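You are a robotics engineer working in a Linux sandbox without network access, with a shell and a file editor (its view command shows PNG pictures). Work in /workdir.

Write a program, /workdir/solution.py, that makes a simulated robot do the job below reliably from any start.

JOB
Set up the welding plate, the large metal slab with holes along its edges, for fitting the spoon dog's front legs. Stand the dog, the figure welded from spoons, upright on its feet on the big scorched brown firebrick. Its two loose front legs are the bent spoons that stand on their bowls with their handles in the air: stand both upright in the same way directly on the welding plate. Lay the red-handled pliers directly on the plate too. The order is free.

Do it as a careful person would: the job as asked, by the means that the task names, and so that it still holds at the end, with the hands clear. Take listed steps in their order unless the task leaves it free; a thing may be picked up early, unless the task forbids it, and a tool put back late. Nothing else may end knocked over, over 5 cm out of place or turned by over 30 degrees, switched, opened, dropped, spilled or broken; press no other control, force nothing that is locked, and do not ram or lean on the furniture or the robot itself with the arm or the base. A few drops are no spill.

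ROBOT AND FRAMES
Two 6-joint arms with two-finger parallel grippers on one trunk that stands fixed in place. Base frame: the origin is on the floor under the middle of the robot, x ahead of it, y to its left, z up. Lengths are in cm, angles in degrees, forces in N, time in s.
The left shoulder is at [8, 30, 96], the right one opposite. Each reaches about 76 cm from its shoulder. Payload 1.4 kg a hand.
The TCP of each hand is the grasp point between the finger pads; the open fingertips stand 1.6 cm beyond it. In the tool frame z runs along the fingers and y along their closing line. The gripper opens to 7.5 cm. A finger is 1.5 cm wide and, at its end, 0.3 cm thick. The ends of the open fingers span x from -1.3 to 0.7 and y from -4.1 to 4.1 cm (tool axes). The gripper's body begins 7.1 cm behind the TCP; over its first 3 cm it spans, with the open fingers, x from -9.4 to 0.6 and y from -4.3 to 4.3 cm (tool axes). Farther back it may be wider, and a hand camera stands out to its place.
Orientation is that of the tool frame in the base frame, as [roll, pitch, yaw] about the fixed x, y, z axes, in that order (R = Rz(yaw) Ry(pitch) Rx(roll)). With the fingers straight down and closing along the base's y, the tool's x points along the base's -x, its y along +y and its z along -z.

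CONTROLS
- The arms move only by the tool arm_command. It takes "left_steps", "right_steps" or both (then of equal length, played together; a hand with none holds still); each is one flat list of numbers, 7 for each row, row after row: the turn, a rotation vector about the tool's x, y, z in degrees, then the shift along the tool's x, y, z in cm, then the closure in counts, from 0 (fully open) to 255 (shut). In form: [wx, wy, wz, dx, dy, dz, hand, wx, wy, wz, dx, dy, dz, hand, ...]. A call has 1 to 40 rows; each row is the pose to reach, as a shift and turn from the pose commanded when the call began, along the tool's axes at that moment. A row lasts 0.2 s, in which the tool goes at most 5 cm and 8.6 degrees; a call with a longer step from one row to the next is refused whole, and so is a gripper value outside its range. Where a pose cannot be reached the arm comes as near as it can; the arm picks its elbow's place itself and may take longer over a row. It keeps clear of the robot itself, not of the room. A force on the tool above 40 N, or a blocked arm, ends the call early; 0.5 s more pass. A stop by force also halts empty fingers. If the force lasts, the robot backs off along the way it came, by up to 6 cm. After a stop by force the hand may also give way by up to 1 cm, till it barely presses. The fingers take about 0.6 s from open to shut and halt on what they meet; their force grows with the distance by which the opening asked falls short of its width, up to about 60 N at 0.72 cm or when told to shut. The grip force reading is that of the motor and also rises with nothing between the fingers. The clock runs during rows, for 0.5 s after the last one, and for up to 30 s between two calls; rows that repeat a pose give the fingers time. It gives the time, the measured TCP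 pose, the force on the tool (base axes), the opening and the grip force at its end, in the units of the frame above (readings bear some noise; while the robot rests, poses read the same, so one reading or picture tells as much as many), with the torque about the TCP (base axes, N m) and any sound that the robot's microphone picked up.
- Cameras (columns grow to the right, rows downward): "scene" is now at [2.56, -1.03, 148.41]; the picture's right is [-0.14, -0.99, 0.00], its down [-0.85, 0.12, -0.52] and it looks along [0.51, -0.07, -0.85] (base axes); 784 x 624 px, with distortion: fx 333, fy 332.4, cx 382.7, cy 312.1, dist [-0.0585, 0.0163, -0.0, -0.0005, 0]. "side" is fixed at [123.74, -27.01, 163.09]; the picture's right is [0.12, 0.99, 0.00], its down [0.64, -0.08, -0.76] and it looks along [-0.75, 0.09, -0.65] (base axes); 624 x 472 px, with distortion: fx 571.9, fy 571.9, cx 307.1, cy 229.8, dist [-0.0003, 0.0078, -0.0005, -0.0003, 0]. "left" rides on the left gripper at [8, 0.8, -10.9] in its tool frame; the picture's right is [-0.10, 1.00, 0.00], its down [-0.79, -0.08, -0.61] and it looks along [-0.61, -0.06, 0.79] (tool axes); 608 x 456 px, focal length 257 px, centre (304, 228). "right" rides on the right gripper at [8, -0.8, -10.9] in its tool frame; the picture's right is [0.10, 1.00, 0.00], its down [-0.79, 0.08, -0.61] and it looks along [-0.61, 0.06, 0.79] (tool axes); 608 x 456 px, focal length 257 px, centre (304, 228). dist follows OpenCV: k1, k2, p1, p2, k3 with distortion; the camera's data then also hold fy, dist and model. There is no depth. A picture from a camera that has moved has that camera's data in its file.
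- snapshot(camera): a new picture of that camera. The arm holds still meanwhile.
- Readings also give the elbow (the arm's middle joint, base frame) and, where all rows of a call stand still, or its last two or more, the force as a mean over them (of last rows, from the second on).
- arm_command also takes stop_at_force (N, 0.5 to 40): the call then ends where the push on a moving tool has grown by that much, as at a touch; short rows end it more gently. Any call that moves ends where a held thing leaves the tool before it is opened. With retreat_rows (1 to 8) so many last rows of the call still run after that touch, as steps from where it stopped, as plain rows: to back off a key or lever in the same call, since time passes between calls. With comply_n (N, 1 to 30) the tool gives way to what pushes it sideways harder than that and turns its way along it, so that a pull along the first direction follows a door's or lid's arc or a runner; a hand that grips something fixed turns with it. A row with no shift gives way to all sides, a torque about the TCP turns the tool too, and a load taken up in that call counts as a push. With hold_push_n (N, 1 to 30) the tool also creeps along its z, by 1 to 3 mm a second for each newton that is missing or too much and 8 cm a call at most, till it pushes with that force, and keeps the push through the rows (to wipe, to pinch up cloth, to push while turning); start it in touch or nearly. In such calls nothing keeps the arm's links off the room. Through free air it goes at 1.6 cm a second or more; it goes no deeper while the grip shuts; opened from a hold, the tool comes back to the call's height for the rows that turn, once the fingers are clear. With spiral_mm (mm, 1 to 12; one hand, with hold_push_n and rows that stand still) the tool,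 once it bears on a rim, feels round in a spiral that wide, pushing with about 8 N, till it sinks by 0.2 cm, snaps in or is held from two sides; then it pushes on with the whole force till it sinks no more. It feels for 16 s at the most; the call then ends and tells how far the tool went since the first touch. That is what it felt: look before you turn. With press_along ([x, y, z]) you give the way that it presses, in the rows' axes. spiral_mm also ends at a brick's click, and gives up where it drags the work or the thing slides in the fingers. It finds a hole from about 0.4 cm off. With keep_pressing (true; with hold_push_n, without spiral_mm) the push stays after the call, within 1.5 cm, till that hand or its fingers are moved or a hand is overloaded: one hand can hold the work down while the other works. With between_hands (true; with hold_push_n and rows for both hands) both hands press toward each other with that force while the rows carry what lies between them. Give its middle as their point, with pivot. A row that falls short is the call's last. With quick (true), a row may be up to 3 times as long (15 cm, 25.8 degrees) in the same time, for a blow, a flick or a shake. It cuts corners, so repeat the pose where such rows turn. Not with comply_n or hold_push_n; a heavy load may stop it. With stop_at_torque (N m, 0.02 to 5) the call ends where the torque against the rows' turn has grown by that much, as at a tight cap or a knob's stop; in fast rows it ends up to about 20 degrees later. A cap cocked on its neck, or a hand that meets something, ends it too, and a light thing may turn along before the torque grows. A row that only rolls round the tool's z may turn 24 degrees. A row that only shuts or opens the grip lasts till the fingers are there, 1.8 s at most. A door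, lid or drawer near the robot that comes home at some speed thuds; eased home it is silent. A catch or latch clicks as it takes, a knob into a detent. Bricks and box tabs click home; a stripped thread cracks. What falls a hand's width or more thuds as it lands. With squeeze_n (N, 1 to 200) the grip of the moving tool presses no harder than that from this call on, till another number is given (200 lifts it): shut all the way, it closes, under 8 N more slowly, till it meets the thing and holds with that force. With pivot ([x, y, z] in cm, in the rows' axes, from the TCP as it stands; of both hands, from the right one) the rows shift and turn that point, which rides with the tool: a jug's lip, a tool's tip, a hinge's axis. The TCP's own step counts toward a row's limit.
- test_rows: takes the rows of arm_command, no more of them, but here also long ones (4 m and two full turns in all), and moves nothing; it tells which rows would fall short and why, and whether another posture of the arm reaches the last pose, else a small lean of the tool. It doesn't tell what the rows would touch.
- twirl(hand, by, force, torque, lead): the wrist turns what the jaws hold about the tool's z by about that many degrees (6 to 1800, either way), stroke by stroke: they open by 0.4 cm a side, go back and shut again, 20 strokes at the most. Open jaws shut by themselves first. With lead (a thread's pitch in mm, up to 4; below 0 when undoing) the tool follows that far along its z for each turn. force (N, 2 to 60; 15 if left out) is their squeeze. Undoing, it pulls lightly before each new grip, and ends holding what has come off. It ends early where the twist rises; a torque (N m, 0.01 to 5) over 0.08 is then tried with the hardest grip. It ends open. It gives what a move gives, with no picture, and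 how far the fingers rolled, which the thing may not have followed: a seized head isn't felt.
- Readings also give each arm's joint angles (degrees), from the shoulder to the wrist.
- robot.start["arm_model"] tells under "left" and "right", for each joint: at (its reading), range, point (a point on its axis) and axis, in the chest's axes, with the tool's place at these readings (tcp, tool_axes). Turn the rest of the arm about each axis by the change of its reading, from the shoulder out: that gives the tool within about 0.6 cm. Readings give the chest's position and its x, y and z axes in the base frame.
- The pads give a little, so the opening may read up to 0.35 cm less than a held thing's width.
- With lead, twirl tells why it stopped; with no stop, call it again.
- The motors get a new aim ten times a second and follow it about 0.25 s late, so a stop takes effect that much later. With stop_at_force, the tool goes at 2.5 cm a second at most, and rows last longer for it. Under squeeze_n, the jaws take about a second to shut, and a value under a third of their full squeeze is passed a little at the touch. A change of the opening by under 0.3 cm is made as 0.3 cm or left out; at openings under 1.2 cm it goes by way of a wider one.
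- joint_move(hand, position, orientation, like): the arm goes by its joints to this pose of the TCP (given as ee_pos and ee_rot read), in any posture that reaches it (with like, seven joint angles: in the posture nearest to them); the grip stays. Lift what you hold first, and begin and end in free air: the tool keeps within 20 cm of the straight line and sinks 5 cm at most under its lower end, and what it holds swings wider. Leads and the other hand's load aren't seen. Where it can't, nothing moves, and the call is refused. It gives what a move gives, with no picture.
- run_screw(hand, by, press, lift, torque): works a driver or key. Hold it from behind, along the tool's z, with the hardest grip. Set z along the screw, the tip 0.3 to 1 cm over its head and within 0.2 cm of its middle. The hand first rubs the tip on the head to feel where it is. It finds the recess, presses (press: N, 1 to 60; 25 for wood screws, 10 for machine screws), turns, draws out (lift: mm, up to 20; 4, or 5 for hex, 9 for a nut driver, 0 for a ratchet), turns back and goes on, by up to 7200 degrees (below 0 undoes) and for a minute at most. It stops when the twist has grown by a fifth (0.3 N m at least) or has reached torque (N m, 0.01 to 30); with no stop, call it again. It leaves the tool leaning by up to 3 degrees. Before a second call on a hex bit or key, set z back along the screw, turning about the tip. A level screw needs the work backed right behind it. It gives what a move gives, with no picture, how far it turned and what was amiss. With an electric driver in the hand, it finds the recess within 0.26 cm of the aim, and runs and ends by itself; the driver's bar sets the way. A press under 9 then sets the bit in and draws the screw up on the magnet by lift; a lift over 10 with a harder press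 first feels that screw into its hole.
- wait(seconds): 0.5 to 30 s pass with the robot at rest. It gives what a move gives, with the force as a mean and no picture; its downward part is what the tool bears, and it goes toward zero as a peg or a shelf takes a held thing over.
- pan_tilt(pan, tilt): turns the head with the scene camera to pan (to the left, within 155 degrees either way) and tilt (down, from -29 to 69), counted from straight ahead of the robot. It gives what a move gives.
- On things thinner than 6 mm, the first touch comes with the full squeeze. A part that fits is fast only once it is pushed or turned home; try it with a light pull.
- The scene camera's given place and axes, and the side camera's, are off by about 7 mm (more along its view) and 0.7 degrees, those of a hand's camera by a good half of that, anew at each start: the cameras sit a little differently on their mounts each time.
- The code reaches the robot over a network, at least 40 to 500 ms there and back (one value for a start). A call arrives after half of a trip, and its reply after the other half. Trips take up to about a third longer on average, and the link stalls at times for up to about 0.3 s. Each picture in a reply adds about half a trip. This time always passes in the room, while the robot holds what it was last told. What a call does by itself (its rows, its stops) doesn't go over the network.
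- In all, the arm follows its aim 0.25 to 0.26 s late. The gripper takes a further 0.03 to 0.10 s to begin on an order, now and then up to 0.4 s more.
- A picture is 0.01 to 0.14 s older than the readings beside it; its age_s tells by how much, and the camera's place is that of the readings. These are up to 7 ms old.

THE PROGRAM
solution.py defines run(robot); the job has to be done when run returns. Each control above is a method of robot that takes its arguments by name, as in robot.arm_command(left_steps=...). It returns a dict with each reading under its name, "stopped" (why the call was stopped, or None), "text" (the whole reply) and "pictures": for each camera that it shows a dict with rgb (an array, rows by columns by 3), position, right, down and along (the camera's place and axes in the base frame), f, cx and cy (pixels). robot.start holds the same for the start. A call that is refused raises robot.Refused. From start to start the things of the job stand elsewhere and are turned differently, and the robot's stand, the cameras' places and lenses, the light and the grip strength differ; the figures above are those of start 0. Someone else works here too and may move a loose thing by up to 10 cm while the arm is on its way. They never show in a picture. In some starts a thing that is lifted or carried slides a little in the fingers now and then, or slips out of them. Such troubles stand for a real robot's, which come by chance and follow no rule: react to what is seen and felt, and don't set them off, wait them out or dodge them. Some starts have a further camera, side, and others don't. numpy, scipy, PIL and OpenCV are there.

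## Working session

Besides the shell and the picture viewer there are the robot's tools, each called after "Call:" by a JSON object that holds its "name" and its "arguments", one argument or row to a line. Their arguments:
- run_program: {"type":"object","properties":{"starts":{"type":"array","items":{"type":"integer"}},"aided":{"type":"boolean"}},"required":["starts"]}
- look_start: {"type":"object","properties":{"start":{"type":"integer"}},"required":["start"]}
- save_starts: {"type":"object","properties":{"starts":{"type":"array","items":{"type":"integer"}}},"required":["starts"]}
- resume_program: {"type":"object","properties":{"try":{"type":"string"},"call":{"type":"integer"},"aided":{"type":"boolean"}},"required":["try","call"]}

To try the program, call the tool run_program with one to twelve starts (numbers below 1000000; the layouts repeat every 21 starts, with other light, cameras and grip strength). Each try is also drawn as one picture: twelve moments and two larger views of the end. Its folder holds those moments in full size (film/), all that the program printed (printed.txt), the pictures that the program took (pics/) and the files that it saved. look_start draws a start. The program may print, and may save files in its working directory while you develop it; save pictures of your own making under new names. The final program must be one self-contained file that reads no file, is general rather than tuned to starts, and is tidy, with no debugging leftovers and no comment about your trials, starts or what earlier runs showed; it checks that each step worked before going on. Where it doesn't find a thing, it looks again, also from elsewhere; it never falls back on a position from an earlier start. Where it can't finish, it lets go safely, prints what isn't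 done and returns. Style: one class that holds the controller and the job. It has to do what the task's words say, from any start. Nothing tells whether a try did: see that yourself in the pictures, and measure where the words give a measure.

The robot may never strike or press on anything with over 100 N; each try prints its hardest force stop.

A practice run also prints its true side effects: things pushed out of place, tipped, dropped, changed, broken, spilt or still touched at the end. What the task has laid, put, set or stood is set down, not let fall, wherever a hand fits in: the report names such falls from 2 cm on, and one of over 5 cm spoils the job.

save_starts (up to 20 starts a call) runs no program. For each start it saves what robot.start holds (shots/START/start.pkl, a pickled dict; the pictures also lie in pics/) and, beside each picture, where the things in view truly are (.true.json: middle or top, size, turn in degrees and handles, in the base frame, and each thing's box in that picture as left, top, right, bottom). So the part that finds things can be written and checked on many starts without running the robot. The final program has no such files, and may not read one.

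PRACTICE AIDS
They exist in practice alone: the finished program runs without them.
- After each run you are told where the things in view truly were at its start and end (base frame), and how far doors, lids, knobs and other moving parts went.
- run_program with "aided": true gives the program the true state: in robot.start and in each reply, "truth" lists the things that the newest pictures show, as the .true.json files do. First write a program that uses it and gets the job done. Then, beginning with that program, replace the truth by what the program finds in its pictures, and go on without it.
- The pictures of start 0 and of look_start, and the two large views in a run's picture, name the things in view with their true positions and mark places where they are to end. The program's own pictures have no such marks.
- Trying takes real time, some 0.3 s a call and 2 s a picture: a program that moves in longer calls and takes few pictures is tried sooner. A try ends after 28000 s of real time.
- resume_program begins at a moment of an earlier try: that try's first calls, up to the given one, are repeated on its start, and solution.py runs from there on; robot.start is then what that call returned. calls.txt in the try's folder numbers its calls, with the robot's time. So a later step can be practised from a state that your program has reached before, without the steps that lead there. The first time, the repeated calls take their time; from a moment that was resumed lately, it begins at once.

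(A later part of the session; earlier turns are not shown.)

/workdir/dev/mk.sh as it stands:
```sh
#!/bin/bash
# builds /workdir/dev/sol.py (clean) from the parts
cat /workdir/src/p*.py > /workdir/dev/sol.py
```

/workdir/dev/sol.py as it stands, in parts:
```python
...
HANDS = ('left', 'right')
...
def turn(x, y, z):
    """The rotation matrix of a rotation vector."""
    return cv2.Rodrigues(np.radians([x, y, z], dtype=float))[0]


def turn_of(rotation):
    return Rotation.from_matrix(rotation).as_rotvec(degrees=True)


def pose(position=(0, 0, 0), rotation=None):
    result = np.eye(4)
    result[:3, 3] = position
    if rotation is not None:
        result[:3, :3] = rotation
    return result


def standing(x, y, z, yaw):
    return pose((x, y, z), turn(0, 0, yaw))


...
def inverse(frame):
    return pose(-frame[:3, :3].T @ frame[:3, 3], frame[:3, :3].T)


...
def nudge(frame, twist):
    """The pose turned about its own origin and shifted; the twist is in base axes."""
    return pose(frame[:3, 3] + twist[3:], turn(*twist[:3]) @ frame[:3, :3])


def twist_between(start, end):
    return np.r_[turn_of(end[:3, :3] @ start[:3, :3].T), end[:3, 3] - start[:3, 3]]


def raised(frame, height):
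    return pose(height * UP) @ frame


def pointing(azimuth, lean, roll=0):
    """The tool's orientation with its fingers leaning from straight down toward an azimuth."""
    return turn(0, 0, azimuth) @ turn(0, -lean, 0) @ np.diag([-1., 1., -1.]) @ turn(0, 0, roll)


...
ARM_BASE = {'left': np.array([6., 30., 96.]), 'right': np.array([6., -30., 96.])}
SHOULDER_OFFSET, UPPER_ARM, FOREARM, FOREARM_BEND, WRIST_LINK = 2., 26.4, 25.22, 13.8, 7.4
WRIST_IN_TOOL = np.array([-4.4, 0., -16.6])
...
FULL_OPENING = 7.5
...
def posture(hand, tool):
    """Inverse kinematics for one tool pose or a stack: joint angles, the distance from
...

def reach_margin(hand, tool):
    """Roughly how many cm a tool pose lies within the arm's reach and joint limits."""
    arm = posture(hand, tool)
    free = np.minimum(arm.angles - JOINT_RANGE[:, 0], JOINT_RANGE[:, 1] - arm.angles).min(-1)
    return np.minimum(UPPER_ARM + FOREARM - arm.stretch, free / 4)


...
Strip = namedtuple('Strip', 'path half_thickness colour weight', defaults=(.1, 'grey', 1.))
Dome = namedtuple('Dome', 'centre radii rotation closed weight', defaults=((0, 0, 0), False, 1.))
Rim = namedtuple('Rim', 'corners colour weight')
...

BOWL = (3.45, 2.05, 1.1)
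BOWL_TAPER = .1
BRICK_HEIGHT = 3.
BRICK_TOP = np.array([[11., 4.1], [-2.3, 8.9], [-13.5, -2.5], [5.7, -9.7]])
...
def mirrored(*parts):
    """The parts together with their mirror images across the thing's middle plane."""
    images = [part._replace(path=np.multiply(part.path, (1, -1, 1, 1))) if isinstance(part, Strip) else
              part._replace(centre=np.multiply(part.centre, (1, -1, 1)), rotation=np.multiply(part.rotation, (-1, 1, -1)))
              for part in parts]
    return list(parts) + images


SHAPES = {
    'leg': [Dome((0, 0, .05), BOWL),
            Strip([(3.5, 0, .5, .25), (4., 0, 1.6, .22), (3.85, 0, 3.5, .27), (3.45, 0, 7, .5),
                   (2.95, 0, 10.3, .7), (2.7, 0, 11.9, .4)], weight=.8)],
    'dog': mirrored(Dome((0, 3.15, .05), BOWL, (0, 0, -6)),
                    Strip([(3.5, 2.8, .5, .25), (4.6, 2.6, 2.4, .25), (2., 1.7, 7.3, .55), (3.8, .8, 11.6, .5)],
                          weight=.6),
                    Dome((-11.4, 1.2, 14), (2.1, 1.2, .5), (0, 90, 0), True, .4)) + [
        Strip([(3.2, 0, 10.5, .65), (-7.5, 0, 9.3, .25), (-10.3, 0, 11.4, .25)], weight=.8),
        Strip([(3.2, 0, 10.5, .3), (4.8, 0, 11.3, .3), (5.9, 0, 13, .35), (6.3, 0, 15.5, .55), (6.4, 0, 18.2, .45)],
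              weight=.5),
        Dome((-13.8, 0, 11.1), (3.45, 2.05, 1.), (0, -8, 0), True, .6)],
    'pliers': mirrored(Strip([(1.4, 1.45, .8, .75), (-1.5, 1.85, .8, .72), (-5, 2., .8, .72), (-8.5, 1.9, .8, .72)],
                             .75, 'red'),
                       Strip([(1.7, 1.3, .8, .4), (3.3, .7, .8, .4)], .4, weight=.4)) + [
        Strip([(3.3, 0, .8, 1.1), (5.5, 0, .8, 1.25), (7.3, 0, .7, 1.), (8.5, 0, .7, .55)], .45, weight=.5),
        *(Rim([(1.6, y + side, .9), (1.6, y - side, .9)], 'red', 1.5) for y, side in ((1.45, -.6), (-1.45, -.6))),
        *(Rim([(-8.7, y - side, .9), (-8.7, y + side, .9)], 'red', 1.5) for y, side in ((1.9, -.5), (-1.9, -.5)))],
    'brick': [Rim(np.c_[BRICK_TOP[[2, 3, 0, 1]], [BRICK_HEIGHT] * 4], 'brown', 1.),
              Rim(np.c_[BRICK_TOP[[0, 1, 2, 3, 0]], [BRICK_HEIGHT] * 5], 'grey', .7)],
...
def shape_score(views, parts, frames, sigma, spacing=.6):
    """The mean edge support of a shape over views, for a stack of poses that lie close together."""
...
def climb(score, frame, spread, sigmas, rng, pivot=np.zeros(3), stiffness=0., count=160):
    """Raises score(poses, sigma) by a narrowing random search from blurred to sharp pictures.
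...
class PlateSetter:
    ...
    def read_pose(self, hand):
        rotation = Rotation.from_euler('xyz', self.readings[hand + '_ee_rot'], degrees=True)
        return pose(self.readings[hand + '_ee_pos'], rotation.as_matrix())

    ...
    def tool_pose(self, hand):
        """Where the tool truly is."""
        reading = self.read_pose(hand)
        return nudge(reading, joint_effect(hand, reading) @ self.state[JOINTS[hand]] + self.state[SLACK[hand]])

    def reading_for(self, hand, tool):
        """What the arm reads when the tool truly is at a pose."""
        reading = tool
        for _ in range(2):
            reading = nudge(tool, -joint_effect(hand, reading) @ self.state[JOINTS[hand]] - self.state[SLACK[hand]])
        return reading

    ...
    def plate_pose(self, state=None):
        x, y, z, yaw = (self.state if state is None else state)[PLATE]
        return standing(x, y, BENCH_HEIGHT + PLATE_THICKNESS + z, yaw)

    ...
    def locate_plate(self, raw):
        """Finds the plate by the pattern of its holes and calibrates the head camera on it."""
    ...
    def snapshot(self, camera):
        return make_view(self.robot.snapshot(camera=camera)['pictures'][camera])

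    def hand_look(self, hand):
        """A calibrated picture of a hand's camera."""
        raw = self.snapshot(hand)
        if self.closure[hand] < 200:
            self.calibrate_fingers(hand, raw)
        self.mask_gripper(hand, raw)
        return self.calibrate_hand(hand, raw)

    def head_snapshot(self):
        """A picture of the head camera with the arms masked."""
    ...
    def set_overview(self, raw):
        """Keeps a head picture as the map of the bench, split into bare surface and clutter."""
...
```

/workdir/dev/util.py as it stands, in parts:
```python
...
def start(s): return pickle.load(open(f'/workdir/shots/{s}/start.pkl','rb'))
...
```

```bash
cd /workdir/src; python3 - <<'E'
s=open('p3_shapes.py').read()
a=s.index("SHAPES = {"); b=s.index("    'brick': [")
s=s[:a]+"""SHAPES = {
    'leg': [Dome((0, 0, 0), BOWL),
            Strip([(3.75, 0, .5, .25), (4.05, 0, 1.6, .22), (3.93, 0, 3.5, .24), (3.38, 0, 7, .5),
                   (2.82, 0, 10.3, .7), (2.62, 0, 11.9, .4)], weight=.8)],
    'dog': mirrored(Dome((0, 3.15, 0), BOWL, (0, 0, -6)),
                    Strip([(3.8, 2.7, .7, .25), (4.8, 2.5, 2.4, .2), (2.2, 1.65, 7.9, .6), (3.8, 1., 11.7, .65)],
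                          weight=.6),
                    Dome((-11.3, 1.95, 14.35), (2.1, 1.4, .5), (-12, 96, 0), True, .4)) + [
        Strip([(2.8, 0, 10.85, .56), (-8., 0, 9.3, .25), (-10., 0, 11.35, .25)], weight=.8),
        Strip([(3.6, 0, 10.7, .3), (4.8, 0, 11.3, .2), (5.9, 0, 13, .28), (6.4, 0, 15.5, .55), (6.75, 0, 18.2, .62)],
              weight=.5),
        Dome((-14.2, 0, 11.3), (3.6, 2.05, 1.), (0, -6, 0), True, .6)],
    'pliers': mirrored(Strip([(1.4, 1.4, .8, .85), (-1.5, 1.88, .8, .62), (-5, 2.1, .8, .56), (-8.5, 2., .8, .56)],
                             .75, 'red'),
                       Strip([(1.7, 1.3, .8, .4), (3.3, .8, .8, .4)], .4, weight=.4)) + [
        Strip([(3.3, 0, .75, 1.3), (5.5, 0, .75, 1.25), (7.3, 0, .75, .95), (8.5, 0, .75, .55)], .45, weight=.5),
        *(Rim([(1.6, y - .6, .9), (1.6, y + .6, .9)], 'red', 1.5) for y in (1.4, -1.4)),
        *(Rim([(-8.7, y + .4, .9), (-8.7, y - .4, .9)], 'red', 1.5) for y in (2., -2.))],
"""+s[b:]
s=s.replace("BOWL = (3.45, 2.05, 1.1)","BOWL = (3.53, 1.98, .55)").replace("BOWL_TAPER = .1\n","BOWL_TAPER = .15\n")
open('p3_shapes.py','w').write(s)
s=open('p1_geometry.py').read()
s=s.replace('''def reach_margin(''','''def tool_at(hand, angles):
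    """Forward kinematics: the tool's pose at given joint angles."""
    swing, lift, elbow, wrist, side, roll = angles
    pitches = np.radians([lift, lift + elbow - FOREARM_BEND, lift + elbow + wrist])
    links = np.array([UPPER_ARM, FOREARM, WRIST_LINK])
    plane = turn(0, 0, swing)
    rotation = plane @ turn(0, lift + elbow + wrist, 0) @ turn(-side, 0, 0) @ turn(0, 0, roll)
    return pose(ARM_BASE[hand] + plane @ [SHOULDER_OFFSET + links @ np.sin(pitches), 0, links @ np.cos(pitches)]
                - rotation @ WRIST_IN_TOOL, rotation)


def line(start, end, step=1.):
    """Poses along the straight way to an end pose, about step cm or twice as many degrees apart."""
    twist = twist_between(start, end)
    count = int(max(np.linalg.norm(twist[:3]) / 2, np.linalg.norm(twist[3:])) / step) + 1
    return np.array([nudge(start, twist * (i + 1) / count) for i in range(count)])


def sweep(hand, start, end):
    """Poses along the way on which each joint turns evenly."""
    first, last = posture(hand, start).angles, posture(hand, end).angles
    count = int(np.abs(last - first).max() / 2.5) + 1
    return np.array([tool_at(hand, first + (last - first) * (i + 1) / count) for i in range(count)])


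def reach_margin(''')
open('p1_geometry.py','w').write(s)
E
cat > p7_motion.py <<'E'

    # ------------------------------------------------------------ moving

    def command(self, hand, poses, **options):
        """Plays commanded poses as rows, one each, and tells why the call was stopped, if it was."""
        for first in range(0, len(poses), 40):
            origin = inverse(self.commanded[hand])
            steps = [origin @ target for target in poses[first:first + 40]]
            rows = [float(value) for step in steps
                    for value in (*turn_of(step[:3, :3]), *step[:3, 3], self.closure[hand])]
            self.readings = self.robot.arm_command(**{hand + '_steps': rows}, **options)
            if self.readings['stopped']:
                self.commanded[hand] = self.read_pose(hand)
                return self.readings['stopped']
            self.commanded[hand] = self.commanded[hand] @ steps[-1]
        return None

    def follow(self, hand, path, speed=3., **options):
        """Moves the tool through true poses at up to speed cm a row, starting and ending gently."""
        here = self.commanded[hand]
        knots = [here] + [self.reading_for(hand, tool) for tool in path]
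        twists = np.array([twist_between(a, b) for a, b in zip(knots, knots[1:])])
        run = np.r_[0, np.cumsum(np.maximum(np.linalg.norm(twists[:, :3], axis=1) / 2,
                                            np.linalg.norm(twists[:, 3:], axis=1)) + 1e-6)]
        count = int(run[-1] / speed) + 3
        pace = np.minimum(np.minimum(np.arange(1, count + 1), np.arange(count, 0, -1)) * .35, 1)
        places = np.interp(np.cumsum(pace) / pace.sum() * run[-1], run, np.arange(len(knots)))
        starts = np.minimum(places.astype(int), len(twists) - 1)
        return self.command(hand, [nudge(knots[i], twists[i] * (place - i)) for i, place in zip(starts, places)],
                            **options)

    def settle(self, hand, tool):
        """Makes up for what the soft joints fall short of a pose."""
        for _ in range(2):
            miss = twist_between(self.tool_pose(hand), tool)
            if np.linalg.norm(miss[3:]) < .15 or np.linalg.norm(miss[3:]) > 2:
                break
            self.command(hand, [nudge(self.commanded[hand], .8 * miss)] * 2)

    def set_opening(self, hand, opening, **options):
        self.closure[hand] = int(round(255 * (1 - opening / FULL_OPENING)))
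        self.command(hand, [self.commanded[hand]] * 3, **options)
E
cd ../dev; ./mk.sh; python3 - <<'E'
from sol import *
for h in HANDS:
    T=pose((45,10,100),pointing(-30,35,40)); p=posture(h,T); print(p.angles,p.stretch,np.abs(tool_at(h,p.angles)-T).max())
# reach needs for the dog's tail
for dx,dy in((0,0),(5,5),(5,0),(0,-5),(-5,-5),(-5,5)):
    D=standing(54.2+dx,-29.55+dy,87,-152); out=[]
    for az in(180,90,-90):
      for lean in(30,40,50,60):
        G=pose((6.45,0,16),pointing(az,lean)); m=reach_margin('right',D@G)
        best=[y+180 for y in range(-240,-20,10) if reach_margin('right',standing(58.6+dx,-7.5+dy,91,y)@G)>.8]
        if m>.8 and best: out.append((az,lean,best[0],best[-1]))
    print(dx,dy,out)
E
cat > hook.py <<'E'

# ======== dev helpers
import pickle, json, time
np.set_printoptions(precision=2,suppress=True,linewidth=200)
OFF={'leg':('bent spoon leg',(-.45,0)),'dog':('spoon dog',(5,0)),'pliers':('pliers',(0,1.)),'brick':('scorched firebrick',(1.7,.7))}
class Spy:
    """logs every call"""
    def __init__(s,r): s.r=r; s.start=r.start; s.Refused=r.Refused; s.log=[]; s.truth=r.start.get('truth'); s.n=0
    def __getattr__(s,n):
        def f(**k):
            rep=getattr(s.r,n)(**k); s.n+=1
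            if 'truth' in rep: s.truth=rep['truth']
            s.log.append((n,k,{a:b for a,b in rep.items() if a!='text'})); return rep
        return f
    def save(s): pickle.dump((s.start,s.log),open('log.pkl','wb'))
    def things(s,n): return [t for t in s.truth if t['name']==OFF.get(n,(n,))[0]]
    def tell(s,n): return [(t['centre'],t['yaw'],t['tilt'],t['foot_top_z'][0]) for t in s.things(n)]
E
cat > x0.py <<'E'
class X(PlateSetter):
    def go(s,h,T,sp=3.5): return s.follow(h,sweep(h,s.tool_pose(h),T),sp)
    def lin(s,h,T,sp=2.,**k): return s.follow(h,line(s.tool_pose(h),T),sp,**k)
    def setup(s,hands):
        for h in HANDS:
            s.lin(h,pose((-6,0,6))@s.tool_pose(h),3); s.go(h,pose((22,44 if h=='left' else -48,107),pointing(0,30)))
        s.robot.pan_tilt(pan=-8,tilt=52); raw=s.head_snapshot(); s.locate_plate(raw); s.set_overview(raw)
        s.pc=s.robot.things('welding plate')[0]['centre']
        for h in hands:
            for p,a in (([((36,25,106),(-10,20,0)),((42,18,106),(-40,30,0))]) if h=='left' else [((36,-40,110),(10,30,0)),((38,-18,106),(25,28,0))]):
                s.go(h,pose(p,pointing(*a))); s.hand_look(h)
    def tf(s,name,k=0):
        t=s.robot.things(name)[k]; F=standing(*t['centre'][:2],round(t['foot_top_z'][0]),t['yaw']+(90 if name=='brick' else 0))@pose((*OFF[name][1],0))
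        return s.plate_pose()@inverse(standing(s.pc[0],s.pc[1],87,0))@F
    def st(s,h,tag,name):
        r=s.readings; print(tag,'w',r[h+'_gripper_width'],'F',r[h+'_contact_force'],r['stopped'] or '',s.robot.tell(name))
    def pick(s,h,name,F,G,opening=5,back=6,**k):
        s.go(h,raised(F@G@pose((0,0,-back)),5)); s.lin(h,F@G@pose((0,0,-back))); v,ok=s.hand_look(h)
        sc,F2=climb(lambda f,sg:shape_score([v],SHAPES[name],f,sg),F,[0,0,3,.5,.5,0],(3,2,1.2,.8),s.rng); print('fit',ok,round(sc,2),twist_between(F,F2)[2:5]); F=F2
        s.set_opening(h,opening); s.lin(h,F@G,1.5); s.settle(h,F@G); s.st(h,'at',name)
        s.set_opening(h,0,**k); s.st(h,'shut',name); return F
    def down(s,h,T,name,n=6,step=.2,top=.6):
        s.lin(h,raised(T,top),1.); out=[]
        for i in range(n):
            s.command(h,[raised(s.commanded[h],-step)]); out.append((round(s.tool_pose(h)[2,3]-T[2,3],2),s.readings[h+'_contact_force'][2]))
        print('down',' '.join('%.2f/%.1f'%o for o in out)); s.st(h,'down',name)
E
cat > x1.py <<'E'
def run(robot):
    r=Spy(robot); s=X(r); s.setup(['right']); h='right'
    F=s.tf('dog')
    for G in (pose((6.45,0,15.9),pointing(180,45)),pose((6.45,0,15.9),turn(0,7,0)@pointing(90,45))):
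        F=s.pick(h,'dog',F,G)
        s.lin(h,raised(F@G,4),1); s.snapshot('scene'); s.snapshot('side'); s.snapshot(h); s.st(h,'lifted','dog'); r.wait(seconds=3); s.st(h,'later','dog')
        s.down(h,F@G,'dog'); s.set_opening(h,5); s.st(h,'open','dog'); s.lin(h,F@G@pose((0,0,-7))); s.lin(h,raised(s.tool_pose(h),5)); s.set_opening(h,7.5); s.snapshot('scene'); s.st(h,'away','dog')
        if r.things('dog')[0]['tilt']>5: break
        F=s.tf('dog')
    r.save()
E
cat sol.py hook.py x0.py x1.py > ../solution.py
```

```text
[-31.00414778  12.15171622  92.13724037  40.71517778   0.57593572
  39.17742258] 40.027435921356236 3.2288482998410473e-10
[ 52.21569618  61.28074443  13.8         99.50158441 -34.63113216
 120.52552772] 55.977397759989714 3.0201171820621138
0 0 [(180, 40, 0, 40), (180, 50, -10, 60), (180, 60, -20, 70), (90, 50, 70, 110), (90, 60, 60, 140)]
5 5 [(180, 50, 10, 40), (180, 60, -10, 60), (90, 60, 80, 110)]
5 0 [(180, 50, 0, 40), (180, 60, -10, 60), (90, 60, 70, 110)]
0 -5 [(180, 40, -10, 50), (180, 50, -20, 60), (180, 60, -30, 70), (90, 50, 50, 120), (90, 60, 50, 140)]
-5 -5 [(180, 30, -10, 50), (180, 40, -20, 60), (180, 50, -30, 70), (180, 60, -30, 70), (90, 40, 50, 120), (90, 50, 50, 140), (90, 60, 40, 150)]
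-5 5 [(180, 40, 0, 60), (180, 50, -10, 70), (180, 60, -20, 80), (90, 40, 90, 90), (90, 50, 60, 130), (90, 60, 60, 150)]
```

```bash
cd /workdir; wc -l src/*.py dev/*.py; cat src/p1_geometry.py
```

```text
   178 src/p1_geometry.py
   116 src/p2_vision.py
   158 src/p3_shapes.py
    29 src/p4_hand.py
   253 src/p5_class.py
    42 src/p7_motion.py
    29 dev/a1.py
    17 dev/a2.py
    12 dev/a3.py
    27 dev/a4.py
     9 dev/a5.py
    20 dev/a6.py
    76 dev/base.py
    19 dev/e1.py
    16 dev/e2.py
    17 dev/hook.py
   776 dev/sol.py
    26 dev/t1.py
    47 dev/t2.py
    21 dev/t3.py
    38 dev/t4.py
    16 dev/tab.py
    99 dev/util.py
    26 dev/x0.py
    10 dev/x1.py
  2077 total
"""Sets up the welding plate: the spoon dog onto the firebrick, its legs and the pliers onto the plate.

The head camera is calibrated on the plate's holes, and the arms and hand cameras on the bench's
texture and the fingertips. Things are found by fitting their shapes to the edges in the pictures.
What one arm cannot both take and place is set down where the other one reaches it.

Lengths are in cm and angles in degrees; poses are 4x4 matrices in the base frame.
"""
import itertools
from collections import namedtuple

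import cv2
import numpy as np
from scipy.spatial import cKDTree
from scipy.spatial.transform import Rotation

HANDS = ('left', 'right')
UP = np.array([0., 0., 1.])


# ---------------------------------------------------------------- poses

def unit(v):
    return v / (np.linalg.norm(v, axis=-1, keepdims=True) + 1e-9)


def turn(x, y, z):
    """The rotation matrix of a rotation vector."""
    return cv2.Rodrigues(np.radians([x, y, z], dtype=float))[0]


def turn_of(rotation):
    return Rotation.from_matrix(rotation).as_rotvec(degrees=True)


def pose(position=(0, 0, 0), rotation=None):
    result = np.eye(4)
    result[:3, 3] = position
    if rotation is not None:
        result[:3, :3] = rotation
    return result


def standing(x, y, z, yaw):
    return pose((x, y, z), turn(0, 0, yaw))


def yaw_of(frame):
    return np.degrees(np.arctan2(frame[1, 0] - frame[0, 1], frame[0, 0] + frame[1, 1]))


def tilt_of(frame):
    return np.degrees(np.arccos(np.clip(frame[2, 2], -1, 1)))


def inverse(frame):
    return pose(-frame[:3, :3].T @ frame[:3, 3], frame[:3, :3].T)


def apply(frame, points):
    """Points carried by one pose, or by each pose of a stack."""
    return np.asarray(points) @ np.swapaxes(frame[..., :3, :3], -1, -2) + (
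        frame[:3, 3] if frame.ndim == 2 else frame[:, None, :3, 3])


def nudge(frame, twist):
    """The pose turned about its own origin and shifted; the twist is in base axes."""
    return pose(frame[:3, 3] + twist[3:], turn(*twist[:3]) @ frame[:3, :3])


def twist_between(start, end):
    return np.r_[turn_of(end[:3, :3] @ start[:3, :3].T), end[:3, 3] - start[:3, 3]]


def raised(frame, height):
    return pose(height * UP) @ frame


def pointing(azimuth, lean, roll=0):
    """The tool's orientation with its fingers leaning from straight down toward an azimuth."""
    return turn(0, 0, azimuth) @ turn(0, -lean, 0) @ np.diag([-1., 1., -1.]) @ turn(0, 0, roll)


def inside_by(corners, points):
    """How far points lie inside a convex polygon with counter-clockwise corners."""
    along = unit(np.roll(corners, -1, 0) - corners)
    offset = points[..., None, :2] - corners
    return (along[:, 0] * offset[..., 1] - along[:, 1] * offset[..., 0]).min(-1)


# ---------------------------------------------------------------- the arms

ARM_BASE = {'left': np.array([6., 30., 96.]), 'right': np.array([6., -30., 96.])}
SHOULDER_OFFSET, UPPER_ARM, FOREARM, FOREARM_BEND, WRIST_LINK = 2., 26.4, 25.22, 13.8, 7.4
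WRIST_IN_TOOL = np.array([-4.4, 0., -16.6])
JOINT_RANGE = np.array([[-140, 140], [-80, 110], [2, 175], [-88, 88], [-88, 88], [-118, 118]])
CAMERA_IN_TOOL = {
    hand: pose((8., .82 * side, -10.97), np.array([[-.0975 * side, .9952, 0.],
                                                   [-.7869, -.0772 * side, -.6123],
                                                   [-.6094, -.0597 * side, .7906]]).T)
    for hand, side in zip(HANDS, (1, -1))}
FULL_OPENING = 7.5

Posture = namedtuple('Posture', 'angles stretch points axes')


def posture(hand, tool):
    """Inverse kinematics for one tool pose or a stack: joint angles, the distance from
    shoulder to wrist, and each joint's point and axis."""
    fingers = tool[..., :3, 2]
    wrist = tool[..., :3, 3] + tool[..., :3, :3] @ WRIST_IN_TOOL
    up = np.broadcast_to(UP, wrist.shape)
    base = np.broadcast_to(ARM_BASE[hand], wrist.shape)
    out = unit((wrist - base) * [1, 1, 0])
    across = np.cross(up, out)

    def dot(a, b):
        return (a * b).sum(-1)

    def heading(angle):
        return np.sin(angle)[..., None] * out + np.cos(angle)[..., None] * up

    pitch = np.arctan2(dot(fingers, out), fingers[..., 2]) % (2 * np.pi)
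    shoulder = base + SHOULDER_OFFSET * out
    forearm_end = wrist - WRIST_LINK * heading(pitch)
    span = forearm_end - shoulder
    stretch = np.linalg.norm(span, axis=-1)
    bend = np.arccos(np.clip((stretch ** 2 - UPPER_ARM ** 2 - FOREARM ** 2) / (2 * UPPER_ARM * FOREARM), -1, 1))
    lift = np.arctan2(dot(span, out), span[..., 2]) - np.arctan2(
        FOREARM * np.sin(bend), UPPER_ARM + FOREARM * np.cos(bend))
    elbow = bend + np.radians(FOREARM_BEND)
    hinge = heading(pitch + np.pi / 2)
    angles = np.degrees(np.stack([
        np.arctan2(out[..., 1], out[..., 0]), lift, elbow, pitch - lift - elbow,
        np.arcsin(np.clip(dot(fingers, across), -1, 1)),
        np.arctan2(dot(tool[..., :3, 0], np.cross(fingers, hinge)), dot(tool[..., :3, 0], hinge))], -1))
    points = np.stack([base, shoulder, shoulder + UPPER_ARM * heading(lift), forearm_end, wrist, wrist], -2)
    return Posture(angles, stretch, points, np.stack([up, across, across, across, hinge, fingers], -2))


def tool_at(hand, angles):
    """Forward kinematics: the tool's pose at given joint angles."""
    swing, lift, elbow, wrist, side, roll = angles
    pitches = np.radians([lift, lift + elbow - FOREARM_BEND, lift + elbow + wrist])
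    links = np.array([UPPER_ARM, FOREARM, WRIST_LINK])
    plane = turn(0, 0, swing)
    rotation = plane @ turn(0, lift + elbow + wrist, 0) @ turn(-side, 0, 0) @ turn(0, 0, roll)
    return pose(ARM_BASE[hand] + plane @ [SHOULDER_OFFSET + links @ np.sin(pitches), 0, links @ np.cos(pitches)]
                - rotation @ WRIST_IN_TOOL, rotation)


def line(start, end, step=1.):
    """Poses along the straight way to an end pose, about step cm or twice as many degrees apart."""
    twist = twist_between(start, end)
    count = int(max(np.linalg.norm(twist[:3]) / 2, np.linalg.norm(twist[3:])) / step) + 1
    return np.array([nudge(start, twist * (i + 1) / count) for i in range(count)])


def sweep(hand, start, end):
    """Poses along the way on which each joint turns evenly."""
    first, last = posture(hand, start).angles, posture(hand, end).angles
    count = int(np.abs(last - first).max() / 2.5) + 1
    return np.array([tool_at(hand, first + (last - first) * (i + 1) / count) for i in range(count)])


def reach_margin(hand, tool):
    """Roughly how many cm a tool pose lies within the arm's reach and joint limits."""
    arm = posture(hand, tool)
    free = np.minimum(arm.angles - JOINT_RANGE[:, 0], JOINT_RANGE[:, 1] - arm.angles).min(-1)
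    return np.minimum(UPPER_ARM + FOREARM - arm.stretch, free / 4)


def joint_effect(hand, tool):
    """The twist of the tool for one degree at each joint, as a 6x6 matrix."""
    arm = posture(hand, tool)
    return np.vstack([arm.axes.T, np.radians(np.cross(arm.axes, tool[:3, 3] - arm.points)).T])
```

```bash
cd /workdir; cat src/p2_vision.py src/p3_shapes.py src/p4_hand.py
```

```text
# ---------------------------------------------------------------- pictures

# hidden masks the pixels that the robot itself covers; cache keeps the filtered pictures.
View = namedtuple('View', 'rgb frame focal centre dist hidden cache')


def make_view(picture):
    left, _, right = np.linalg.svd(np.array([picture['right'], picture['down'], picture['along']], float).T)
    rgb = np.ascontiguousarray(picture['rgb'])
    return View(rgb, pose(picture['position'], left @ right),
                np.array([picture['f'], picture.get('fy', picture['f'])]),
                np.array([picture['cx'], picture['cy']], float),
                np.array(picture.get('dist', [0] * 5), float), np.zeros(rgb.shape[:2], np.uint8), {})


def project(view, points):
    local = (points - view.frame[:3, 3]) @ view.frame[:3, :3]
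    flat = np.clip(local[..., :2] / np.maximum(local[..., 2:], .5), -3, 3)
    if view.dist.any():
        k1, k2, p1, p2, k3 = view.dist
        r = np.minimum(flat[..., :1] ** 2 + flat[..., 1:] ** 2, 3)
        flat = flat * (1 + r * (k1 + r * (k2 + r * k3)) + 2 * (p1 * flat[..., 1:] + p2 * flat[..., :1])) + r * [p2, p1]
    return flat * view.focal + view.centre


def rays(view, pixels):
    flat = (np.asarray(pixels, float) - view.centre) / view.focal
    if view.dist.any():
        flat = cv2.undistortPoints(flat.reshape(-1, 1, 2), np.eye(3), view.dist).reshape(flat.shape)
    return unit(np.concatenate([flat, np.ones_like(flat[..., :1])], -1)) @ view.frame[:3, :3].T


def at_height(view, pixels, height):
    """Where the rays through pixels meet a level plane."""
    direction, eye = rays(view, pixels), view.frame[:3, 3]
    return eye + direction * ((height - eye[2]) / np.minimum(direction[..., 2], -.02))[..., None]


def sample(image, pixels, outside=0.):
    """Interpolates an image at a two-dimensional array of pixels."""
    return cv2.remap(image, pixels.astype(np.float32), None, cv2.INTER_LINEAR,
                     borderMode=cv2.BORDER_CONSTANT, borderValue=outside)


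def blurred(image, sigma):
    return cv2.GaussianBlur(image, (0, 0), sigma)


def disc(radius):
    return cv2.getStructuringElement(cv2.MORPH_ELLIPSE, (2 * radius + 1, 2 * radius + 1))


def channel(view, name):
    """The picture as log brightness ('grey'), redness ('red') or brownness ('brown')."""
    if name not in view.cache:
        r, g, b = np.moveaxis(view.rgb.astype(np.float32), -1, 0)
        if name == 'grey':
            view.cache[name] = np.log((r + 2 * g + b) / 4 + 15)
        elif name == 'red':
            view.cache[name] = 2 * np.clip((r - g - np.abs(g - b)) / (r + 30) - .1, 0, .5)
        else:
            view.cache[name] = 3 * np.clip((r - b) / (r + b + 30), -.2, .2)
    return view.cache[name]


def slopes(view, name, sigma):
    """A channel's gradient, scaled to the height of a step, and zero where the robot is seen."""
    if (name, sigma) not in view.cache:
        smooth = blurred(channel(view, name), sigma)
        gradient = np.dstack([cv2.Sobel(smooth, cv2.CV_32F, 1, 0), cv2.Sobel(smooth, cv2.CV_32F, 0, 1)])
        gradient[cv2.dilate(view.hidden, disc(int(sigma + .5))) > 0] = 0
        view.cache[name, sigma] = gradient * np.float32((sigma + .6) * 2.5 / 8)
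    return view.cache[name, sigma]


def grain(image):
    """The fine texture of a log brightness image, with its contrast levelled."""
    return np.tanh(12 * (blurred(image, .7) - blurred(image, 4)))


def match_patches(expected, seen, usable, reach, half=10, step=7):
    """Finds patches of one image again in another; gives their pixels in both."""
    padded = cv2.copyMakeBorder(seen, reach, reach, reach, reach, cv2.BORDER_CONSTANT)
    whole = cv2.erode(usable.astype(np.uint8), np.ones((2 * half - 3,) * 2, np.uint8))
    pairs = []
    for y, x in itertools.product(*(range(half, size - half, step) for size in seen.shape)):
        if not whole[y, x]:
            continue
        fit = cv2.matchTemplate(padded[y - half:y + half + 1 + 2 * reach, x - half:x + half + 1 + 2 * reach],
                                expected[y - half:y + half + 1, x - half:x + half + 1], cv2.TM_CCOEFF_NORMED)
        _, best, _, (i, j) = cv2.minMaxLoc(fit)
        if best > .5 and 0 < i < 2 * reach and 0 < j < 2 * reach:
            pairs.append([x, y, x + i - reach + vertex(*fit[j, i - 1:i + 2]),
                          y + j - reach + vertex(*fit[j - 1:j + 2, i])])
    pairs = np.array(pairs, float).reshape(-1, 4)
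    return pairs[:, :2], pairs[:, 2:]


def vertex(before, middle, after):
    """The offset of a peak from the middle one of three samples."""
    return .5 * (before - after) / min(before - 2 * middle + after, -1e-9)


def agreeing(first, second, tolerance, rng):
    """The largest set of ray pairs that one rotation maps onto each other."""
    best = np.zeros(len(first), bool)
    for _ in range(150):
        pair = rng.choice(len(first), 2, replace=False)
        left, _, right = np.linalg.svd(first[pair].T @ second[pair])
        rotation = left @ np.diag([1, 1, np.linalg.det(left @ right)]) @ right
        fits = np.linalg.norm(second @ rotation.T - first, axis=1) < tolerance
        if fits.sum() > best.sum():
            best = fits
    return best


# ---------------------------------------------------------------- shapes

# A strip is a list of (x, y, z, half width) with its width along y; a dome is an egg-shaped
# half ellipsoid (a whole one if closed). Each thing's origin is on the ground beneath it.
Strip = namedtuple('Strip', 'path half_thickness colour weight', defaults=(.1, 'grey', 1.))
Dome = namedtuple('Dome', 'centre radii rotation closed weight', defaults=((0, 0, 0), False, 1.))
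Rim = namedtuple('Rim', 'corners colour weight')
Outline = namedtuple('Outline', 'points tangents outwards weights signs colours')

BOWL = (3.53, 1.98, .55)
BOWL_TAPER = .15
BRICK_HEIGHT = 3.
BRICK_TOP = np.array([[11., 4.1], [-2.3, 8.9], [-13.5, -2.5], [5.7, -9.7]])
PLATE_THICKNESS = 2.
PLATE_TOP = np.array([[15.45, 28.7], [-15.45, 28.7], [-15.45, -28.7], [15.45, -28.7]])
PLATE_HOLES = np.array([[x, y, 0] for x in (-13.95, 13.95) for y in (20.76, 6.62, -7.82, -23.25)])


def mirrored(*parts):
    """The parts together with their mirror images across the thing's middle plane."""
    images = [part._replace(path=np.multiply(part.path, (1, -1, 1, 1))) if isinstance(part, Strip) else
              part._replace(centre=np.multiply(part.centre, (1, -1, 1)), rotation=np.multiply(part.rotation, (-1, 1, -1)))
              for part in parts]
    return list(parts) + images


SHAPES = {
    'leg': [Dome((0, 0, 0), BOWL),
            Strip([(3.75, 0, .5, .25), (4.05, 0, 1.6, .22), (3.93, 0, 3.5, .24), (3.38, 0, 7, .5),
                   (2.82, 0, 10.3, .7), (2.62, 0, 11.9, .4)], weight=.8)],
    'dog': mirrored(Dome((0, 3.15, 0), BOWL, (0, 0, -6)),
                    Strip([(3.8, 2.7, .7, .25), (4.8, 2.5, 2.4, .2), (2.2, 1.65, 7.9, .6), (3.8, 1., 11.7, .65)],
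                          weight=.6),
                    Dome((-11.3, 1.95, 14.35), (2.1, 1.4, .5), (-12, 96, 0), True, .4)) + [
        Strip([(2.8, 0, 10.85, .56), (-8., 0, 9.3, .25), (-10., 0, 11.35, .25)], weight=.8),
        Strip([(3.6, 0, 10.7, .3), (4.8, 0, 11.3, .2), (5.9, 0, 13, .28), (6.4, 0, 15.5, .55), (6.75, 0, 18.2, .62)],
              weight=.5),
        Dome((-14.2, 0, 11.3), (3.6, 2.05, 1.), (0, -6, 0), True, .6)],
    'pliers': mirrored(Strip([(1.4, 1.4, .8, .85), (-1.5, 1.88, .8, .62), (-5, 2.1, .8, .56), (-8.5, 2., .8, .56)],
                             .75, 'red'),
                       Strip([(1.7, 1.3, .8, .4), (3.3, .8, .8, .4)], .4, weight=.4)) + [
        Strip([(3.3, 0, .75, 1.3), (5.5, 0, .75, 1.25), (7.3, 0, .75, .95), (8.5, 0, .75, .55)], .45, weight=.5),
        *(Rim([(1.6, y - .6, .9), (1.6, y + .6, .9)], 'red', 1.5) for y in (1.4, -1.4)),
        *(Rim([(-8.7, y + .4, .9), (-8.7, y - .4, .9)], 'red', 1.5) for y in (2., -2.))],
    'brick': [Rim(np.c_[BRICK_TOP[[2, 3, 0, 1]], [BRICK_HEIGHT] * 4], 'brown', 1.),
              Rim(np.c_[BRICK_TOP[[0, 1, 2, 3, 0]], [BRICK_HEIGHT] * 5], 'grey', .7)],
}

# The outer and inner edge of the finger on the tool's +y side when it is fully open.
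FINGER_OUTLINE = np.array([(.65, 5.32, -3.19), (.65, 4.52, -1.24), (.65, 4.1, 1.6),
                           (.65, 3.75, 1.6), (-.31, 3.75, 1.42), (-2.54, 3.75, -1.29)])


def resampled(path, spacing):
    """Evenly spread points on a polyline (with any further columns), and its direction there."""
    path = np.asarray(path, float)
    steps = np.diff(path[:, :3], axis=0)
    run = np.r_[0, np.cumsum(np.linalg.norm(steps, axis=1))]
    count = max(int(run[-1] / spacing), 2)
    places = (np.arange(count) + .5) * run[-1] / count
    return (np.stack([np.interp(places, run, column) for column in path.T], 1),
            unit(steps)[np.searchsorted(run, places) - 1])


def egg(dome, directions):
    """Points of the unit sphere carried onto a dome."""
    points = directions * dome.radii
    points[:, 1] *= 1 + BOWL_TAPER * directions[:, 0]
    return points @ turn(*dome.rotation).T + dome.centre


def outline(parts, eye, thinnest, spacing=.6):
    """Samples of the edges that a shape shows to an eye in its own frame. Strips are drawn no
    thinner than a blurred picture shows them. A sign of 1 means darker inside, -1 a stronger
    colour inside, and 0 either."""
    pieces = []
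    for part in parts:
        if isinstance(part, Dome):
            toward = unit((eye - part.centre) @ turn(*part.rotation) / part.radii)
            side = unit(np.cross(UP, toward))
            count = int(3 * (part.radii[0] + part.radii[1]) / spacing)
            angle = (np.arange(count)[:, None] + .5) * 2 * np.pi / count
            far = np.cross(toward, side)
            near = far if part.closed else np.cross(UP, side)
            points = egg(part, np.cos(angle) * side + np.sin(angle) * np.where(np.sin(angle) > 0, far, near))
            tangents = unit(np.roll(points, -1, 0) - np.roll(points, 1, 0))
            pieces.append((points, tangents, unit(points - part.centre), part.weight, 0 if part.closed else 1, 'grey'))
        elif isinstance(part, Strip):
            spine, tangents = resampled(part.path, spacing * 1.5)
            outward = unit(np.cross(tangents, eye - spine[:, :3]))
            face = unit(np.cross(tangents, [0, 1, 0]))
            half = np.hypot(spine[:, 3] * (outward * np.cross(face, tangents)).sum(1),
                            part.half_thickness * (outward * face).sum(1))
            for side in (outward, -outward):
                pieces.append((spine[:, :3] + side * np.maximum(half, thinnest)[:, None], tangents, side,
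                               part.weight, 0 if part.colour == 'grey' else -1, part.colour))
        else:
            points, tangents = resampled(part.corners, spacing * 1.5)
            pieces.append((points, tangents, np.cross(tangents, UP), part.weight,
                           0 if part.colour == 'grey' else -1, part.colour))
    counts = [len(piece[0]) for piece in pieces]
    columns = list(zip(*pieces))
    return Outline(*map(np.vstack, columns[:3]), *(np.repeat(column, counts) for column in columns[3:]))


def edge_support(view, edges, frames, sigma):
    """For each pose of a stack and each edge sample, from -1 to 1, how well the picture shows it."""
    pixels = project(view, apply(frames, edges.points))
    middle = frames[len(frames) // 2]
    along, outward = (project(view, apply(middle, edges.points + .1 * way)) - pixels[len(frames) // 2]
                      for way in (edges.tangents, edges.outwards))
    along = unit(along).astype(np.float32)
    normal = along[:, ::-1] * np.float32([1, -1])
    normal *= np.sign((normal * outward).sum(1, keepdims=True))
    support = np.zeros(pixels.shape[:2], np.float32)
    for colour in set(edges.colours):
        chosen = edges.colours == colour
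        gradient = sample(slopes(view, colour, sigma), pixels[:, chosen])
        step, clutter = (gradient[..., 0] * way[chosen, 0] + gradient[..., 1] * way[chosen, 1] for way in (normal, along))
        sign = edges.signs[chosen].astype(np.float32)
        step = np.where(sign > 0, np.maximum(step, -.4 * step), np.where(sign < 0, -step, np.abs(step)))
        support[:, chosen] = (step - np.abs(clutter)) / (np.abs(step) + np.abs(clutter) + .2)
    return support


def shape_score(views, parts, frames, sigma, spacing=.6):
    """The mean edge support of a shape over views, for a stack of poses that lie close together."""
    middle = frames[len(frames) // 2]
    total = 0
    for view in views:
        eye = apply(inverse(middle), view.frame[:3, 3])
        edges = outline(parts, eye, (sigma + .4) * np.linalg.norm(eye) / view.focal[0], spacing)
        total = total + edge_support(view, edges, frames, sigma) @ edges.weights / edges.weights.sum()
    return total / len(views)


def nudged_stack(frame, twists, pivot):
    """A pose moved by each of many twists, which are given in its own axes about a pivot."""
    moves = np.tile(np.eye(4), (len(twists), 1, 1))
    moves[:, :3, :3] = Rotation.from_rotvec(twists[:, :3], degrees=True).as_matrix()
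    moves[:, :3, 3] = twists[:, 3:] + pivot - moves[:, :3, :3] @ pivot
    return frame @ moves


def climb(score, frame, spread, sigmas, rng, pivot=np.zeros(3), stiffness=0., count=160):
    """Raises score(poses, sigma) by a narrowing random search from blurred to sharp pictures.
    spread is the first search range of the twist; stiffness holds the pose near its start."""
    best, scale = np.zeros(6), np.asarray(spread, float)
    pull = stiffness / np.where(scale > 0, scale, 1) ** 2
    for sigma in sigmas:
        for _ in range(3):
            twists = best + rng.normal(size=(count, 6)) * scale * rng.choice([.3, 1], (count, 1))
            twists[count // 2] = best
            values = score(nudged_stack(frame, twists, pivot), sigma) - twists ** 2 @ pull
            best, scale = twists[values.argmax()], scale * .72
    return values.max(), nudged_stack(frame, best[None], pivot)[0]


def hand_balls(opening):
    """Balls (x, y, z, radius) in the tool frame that cover the fingers, the gripper and its camera."""
    fingers = [(x, side * (opening / 2 + y), z, radius) for side in (1, -1) for x, y, z, radius in (
        (-.3, .1, .9, .8), (-.6, .3, -.8, 1.2), (-1.4, .5, -3., 1.9), (-2.2, .6, -5.5, 2.7))]
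    body = [(x, y, -8.6, 2.4) for x in (-1.5, -7.) for y in (-3., 0., 3.)]
    return np.array(fingers + body + [(-4.4, 0, -12.5, 3.4), (-4.4, 0, -16.6, 4.), (1.5, 0, -11.5, 1.6),
                                      (4.7, 0, -11.5, 1.6), (8.7, 0, -11.6, 2.6)])


def arm_balls(hand, tool, opening):
    """The centres and radii of balls that cover an arm, for one tool pose or a stack."""
    joints, balls = posture(hand, tool).points, hand_balls(opening)
    links = [joints[..., i, :] * (1 - share) + joints[..., i + 1, :] * share
             for i, shares in ((1, (0, .2, .4, .6, .8)), (2, (0, .17, .33, .5, .67, .83)), (3, (0, .5)))
             for share in shares]
    return (np.concatenate([apply(tool, balls[:, :3]), np.stack(links, -2)], -2),
            np.r_[balls[:, 3], [5.5] * 6, [4.5] * 7])


def finger_edges(opening):
    """The outline samples of both fingers in the tool frame."""
    points, tangents = resampled(FINGER_OUTLINE - [0, (FULL_OPENING - opening) / 2, 0], .12)
    eye = CAMERA_IN_TOOL['left'][:3, 3] * [1, 0, 1]
    outwards = unit(np.cross(tangents, points - eye))
    both = [np.vstack([part, part * [1, -1, 1]]) for part in (points, tangents, outwards)]
    ones = np.ones(len(both[0]))
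    return Outline(*both, ones, ones, np.full(len(ones), 'grey'))
```

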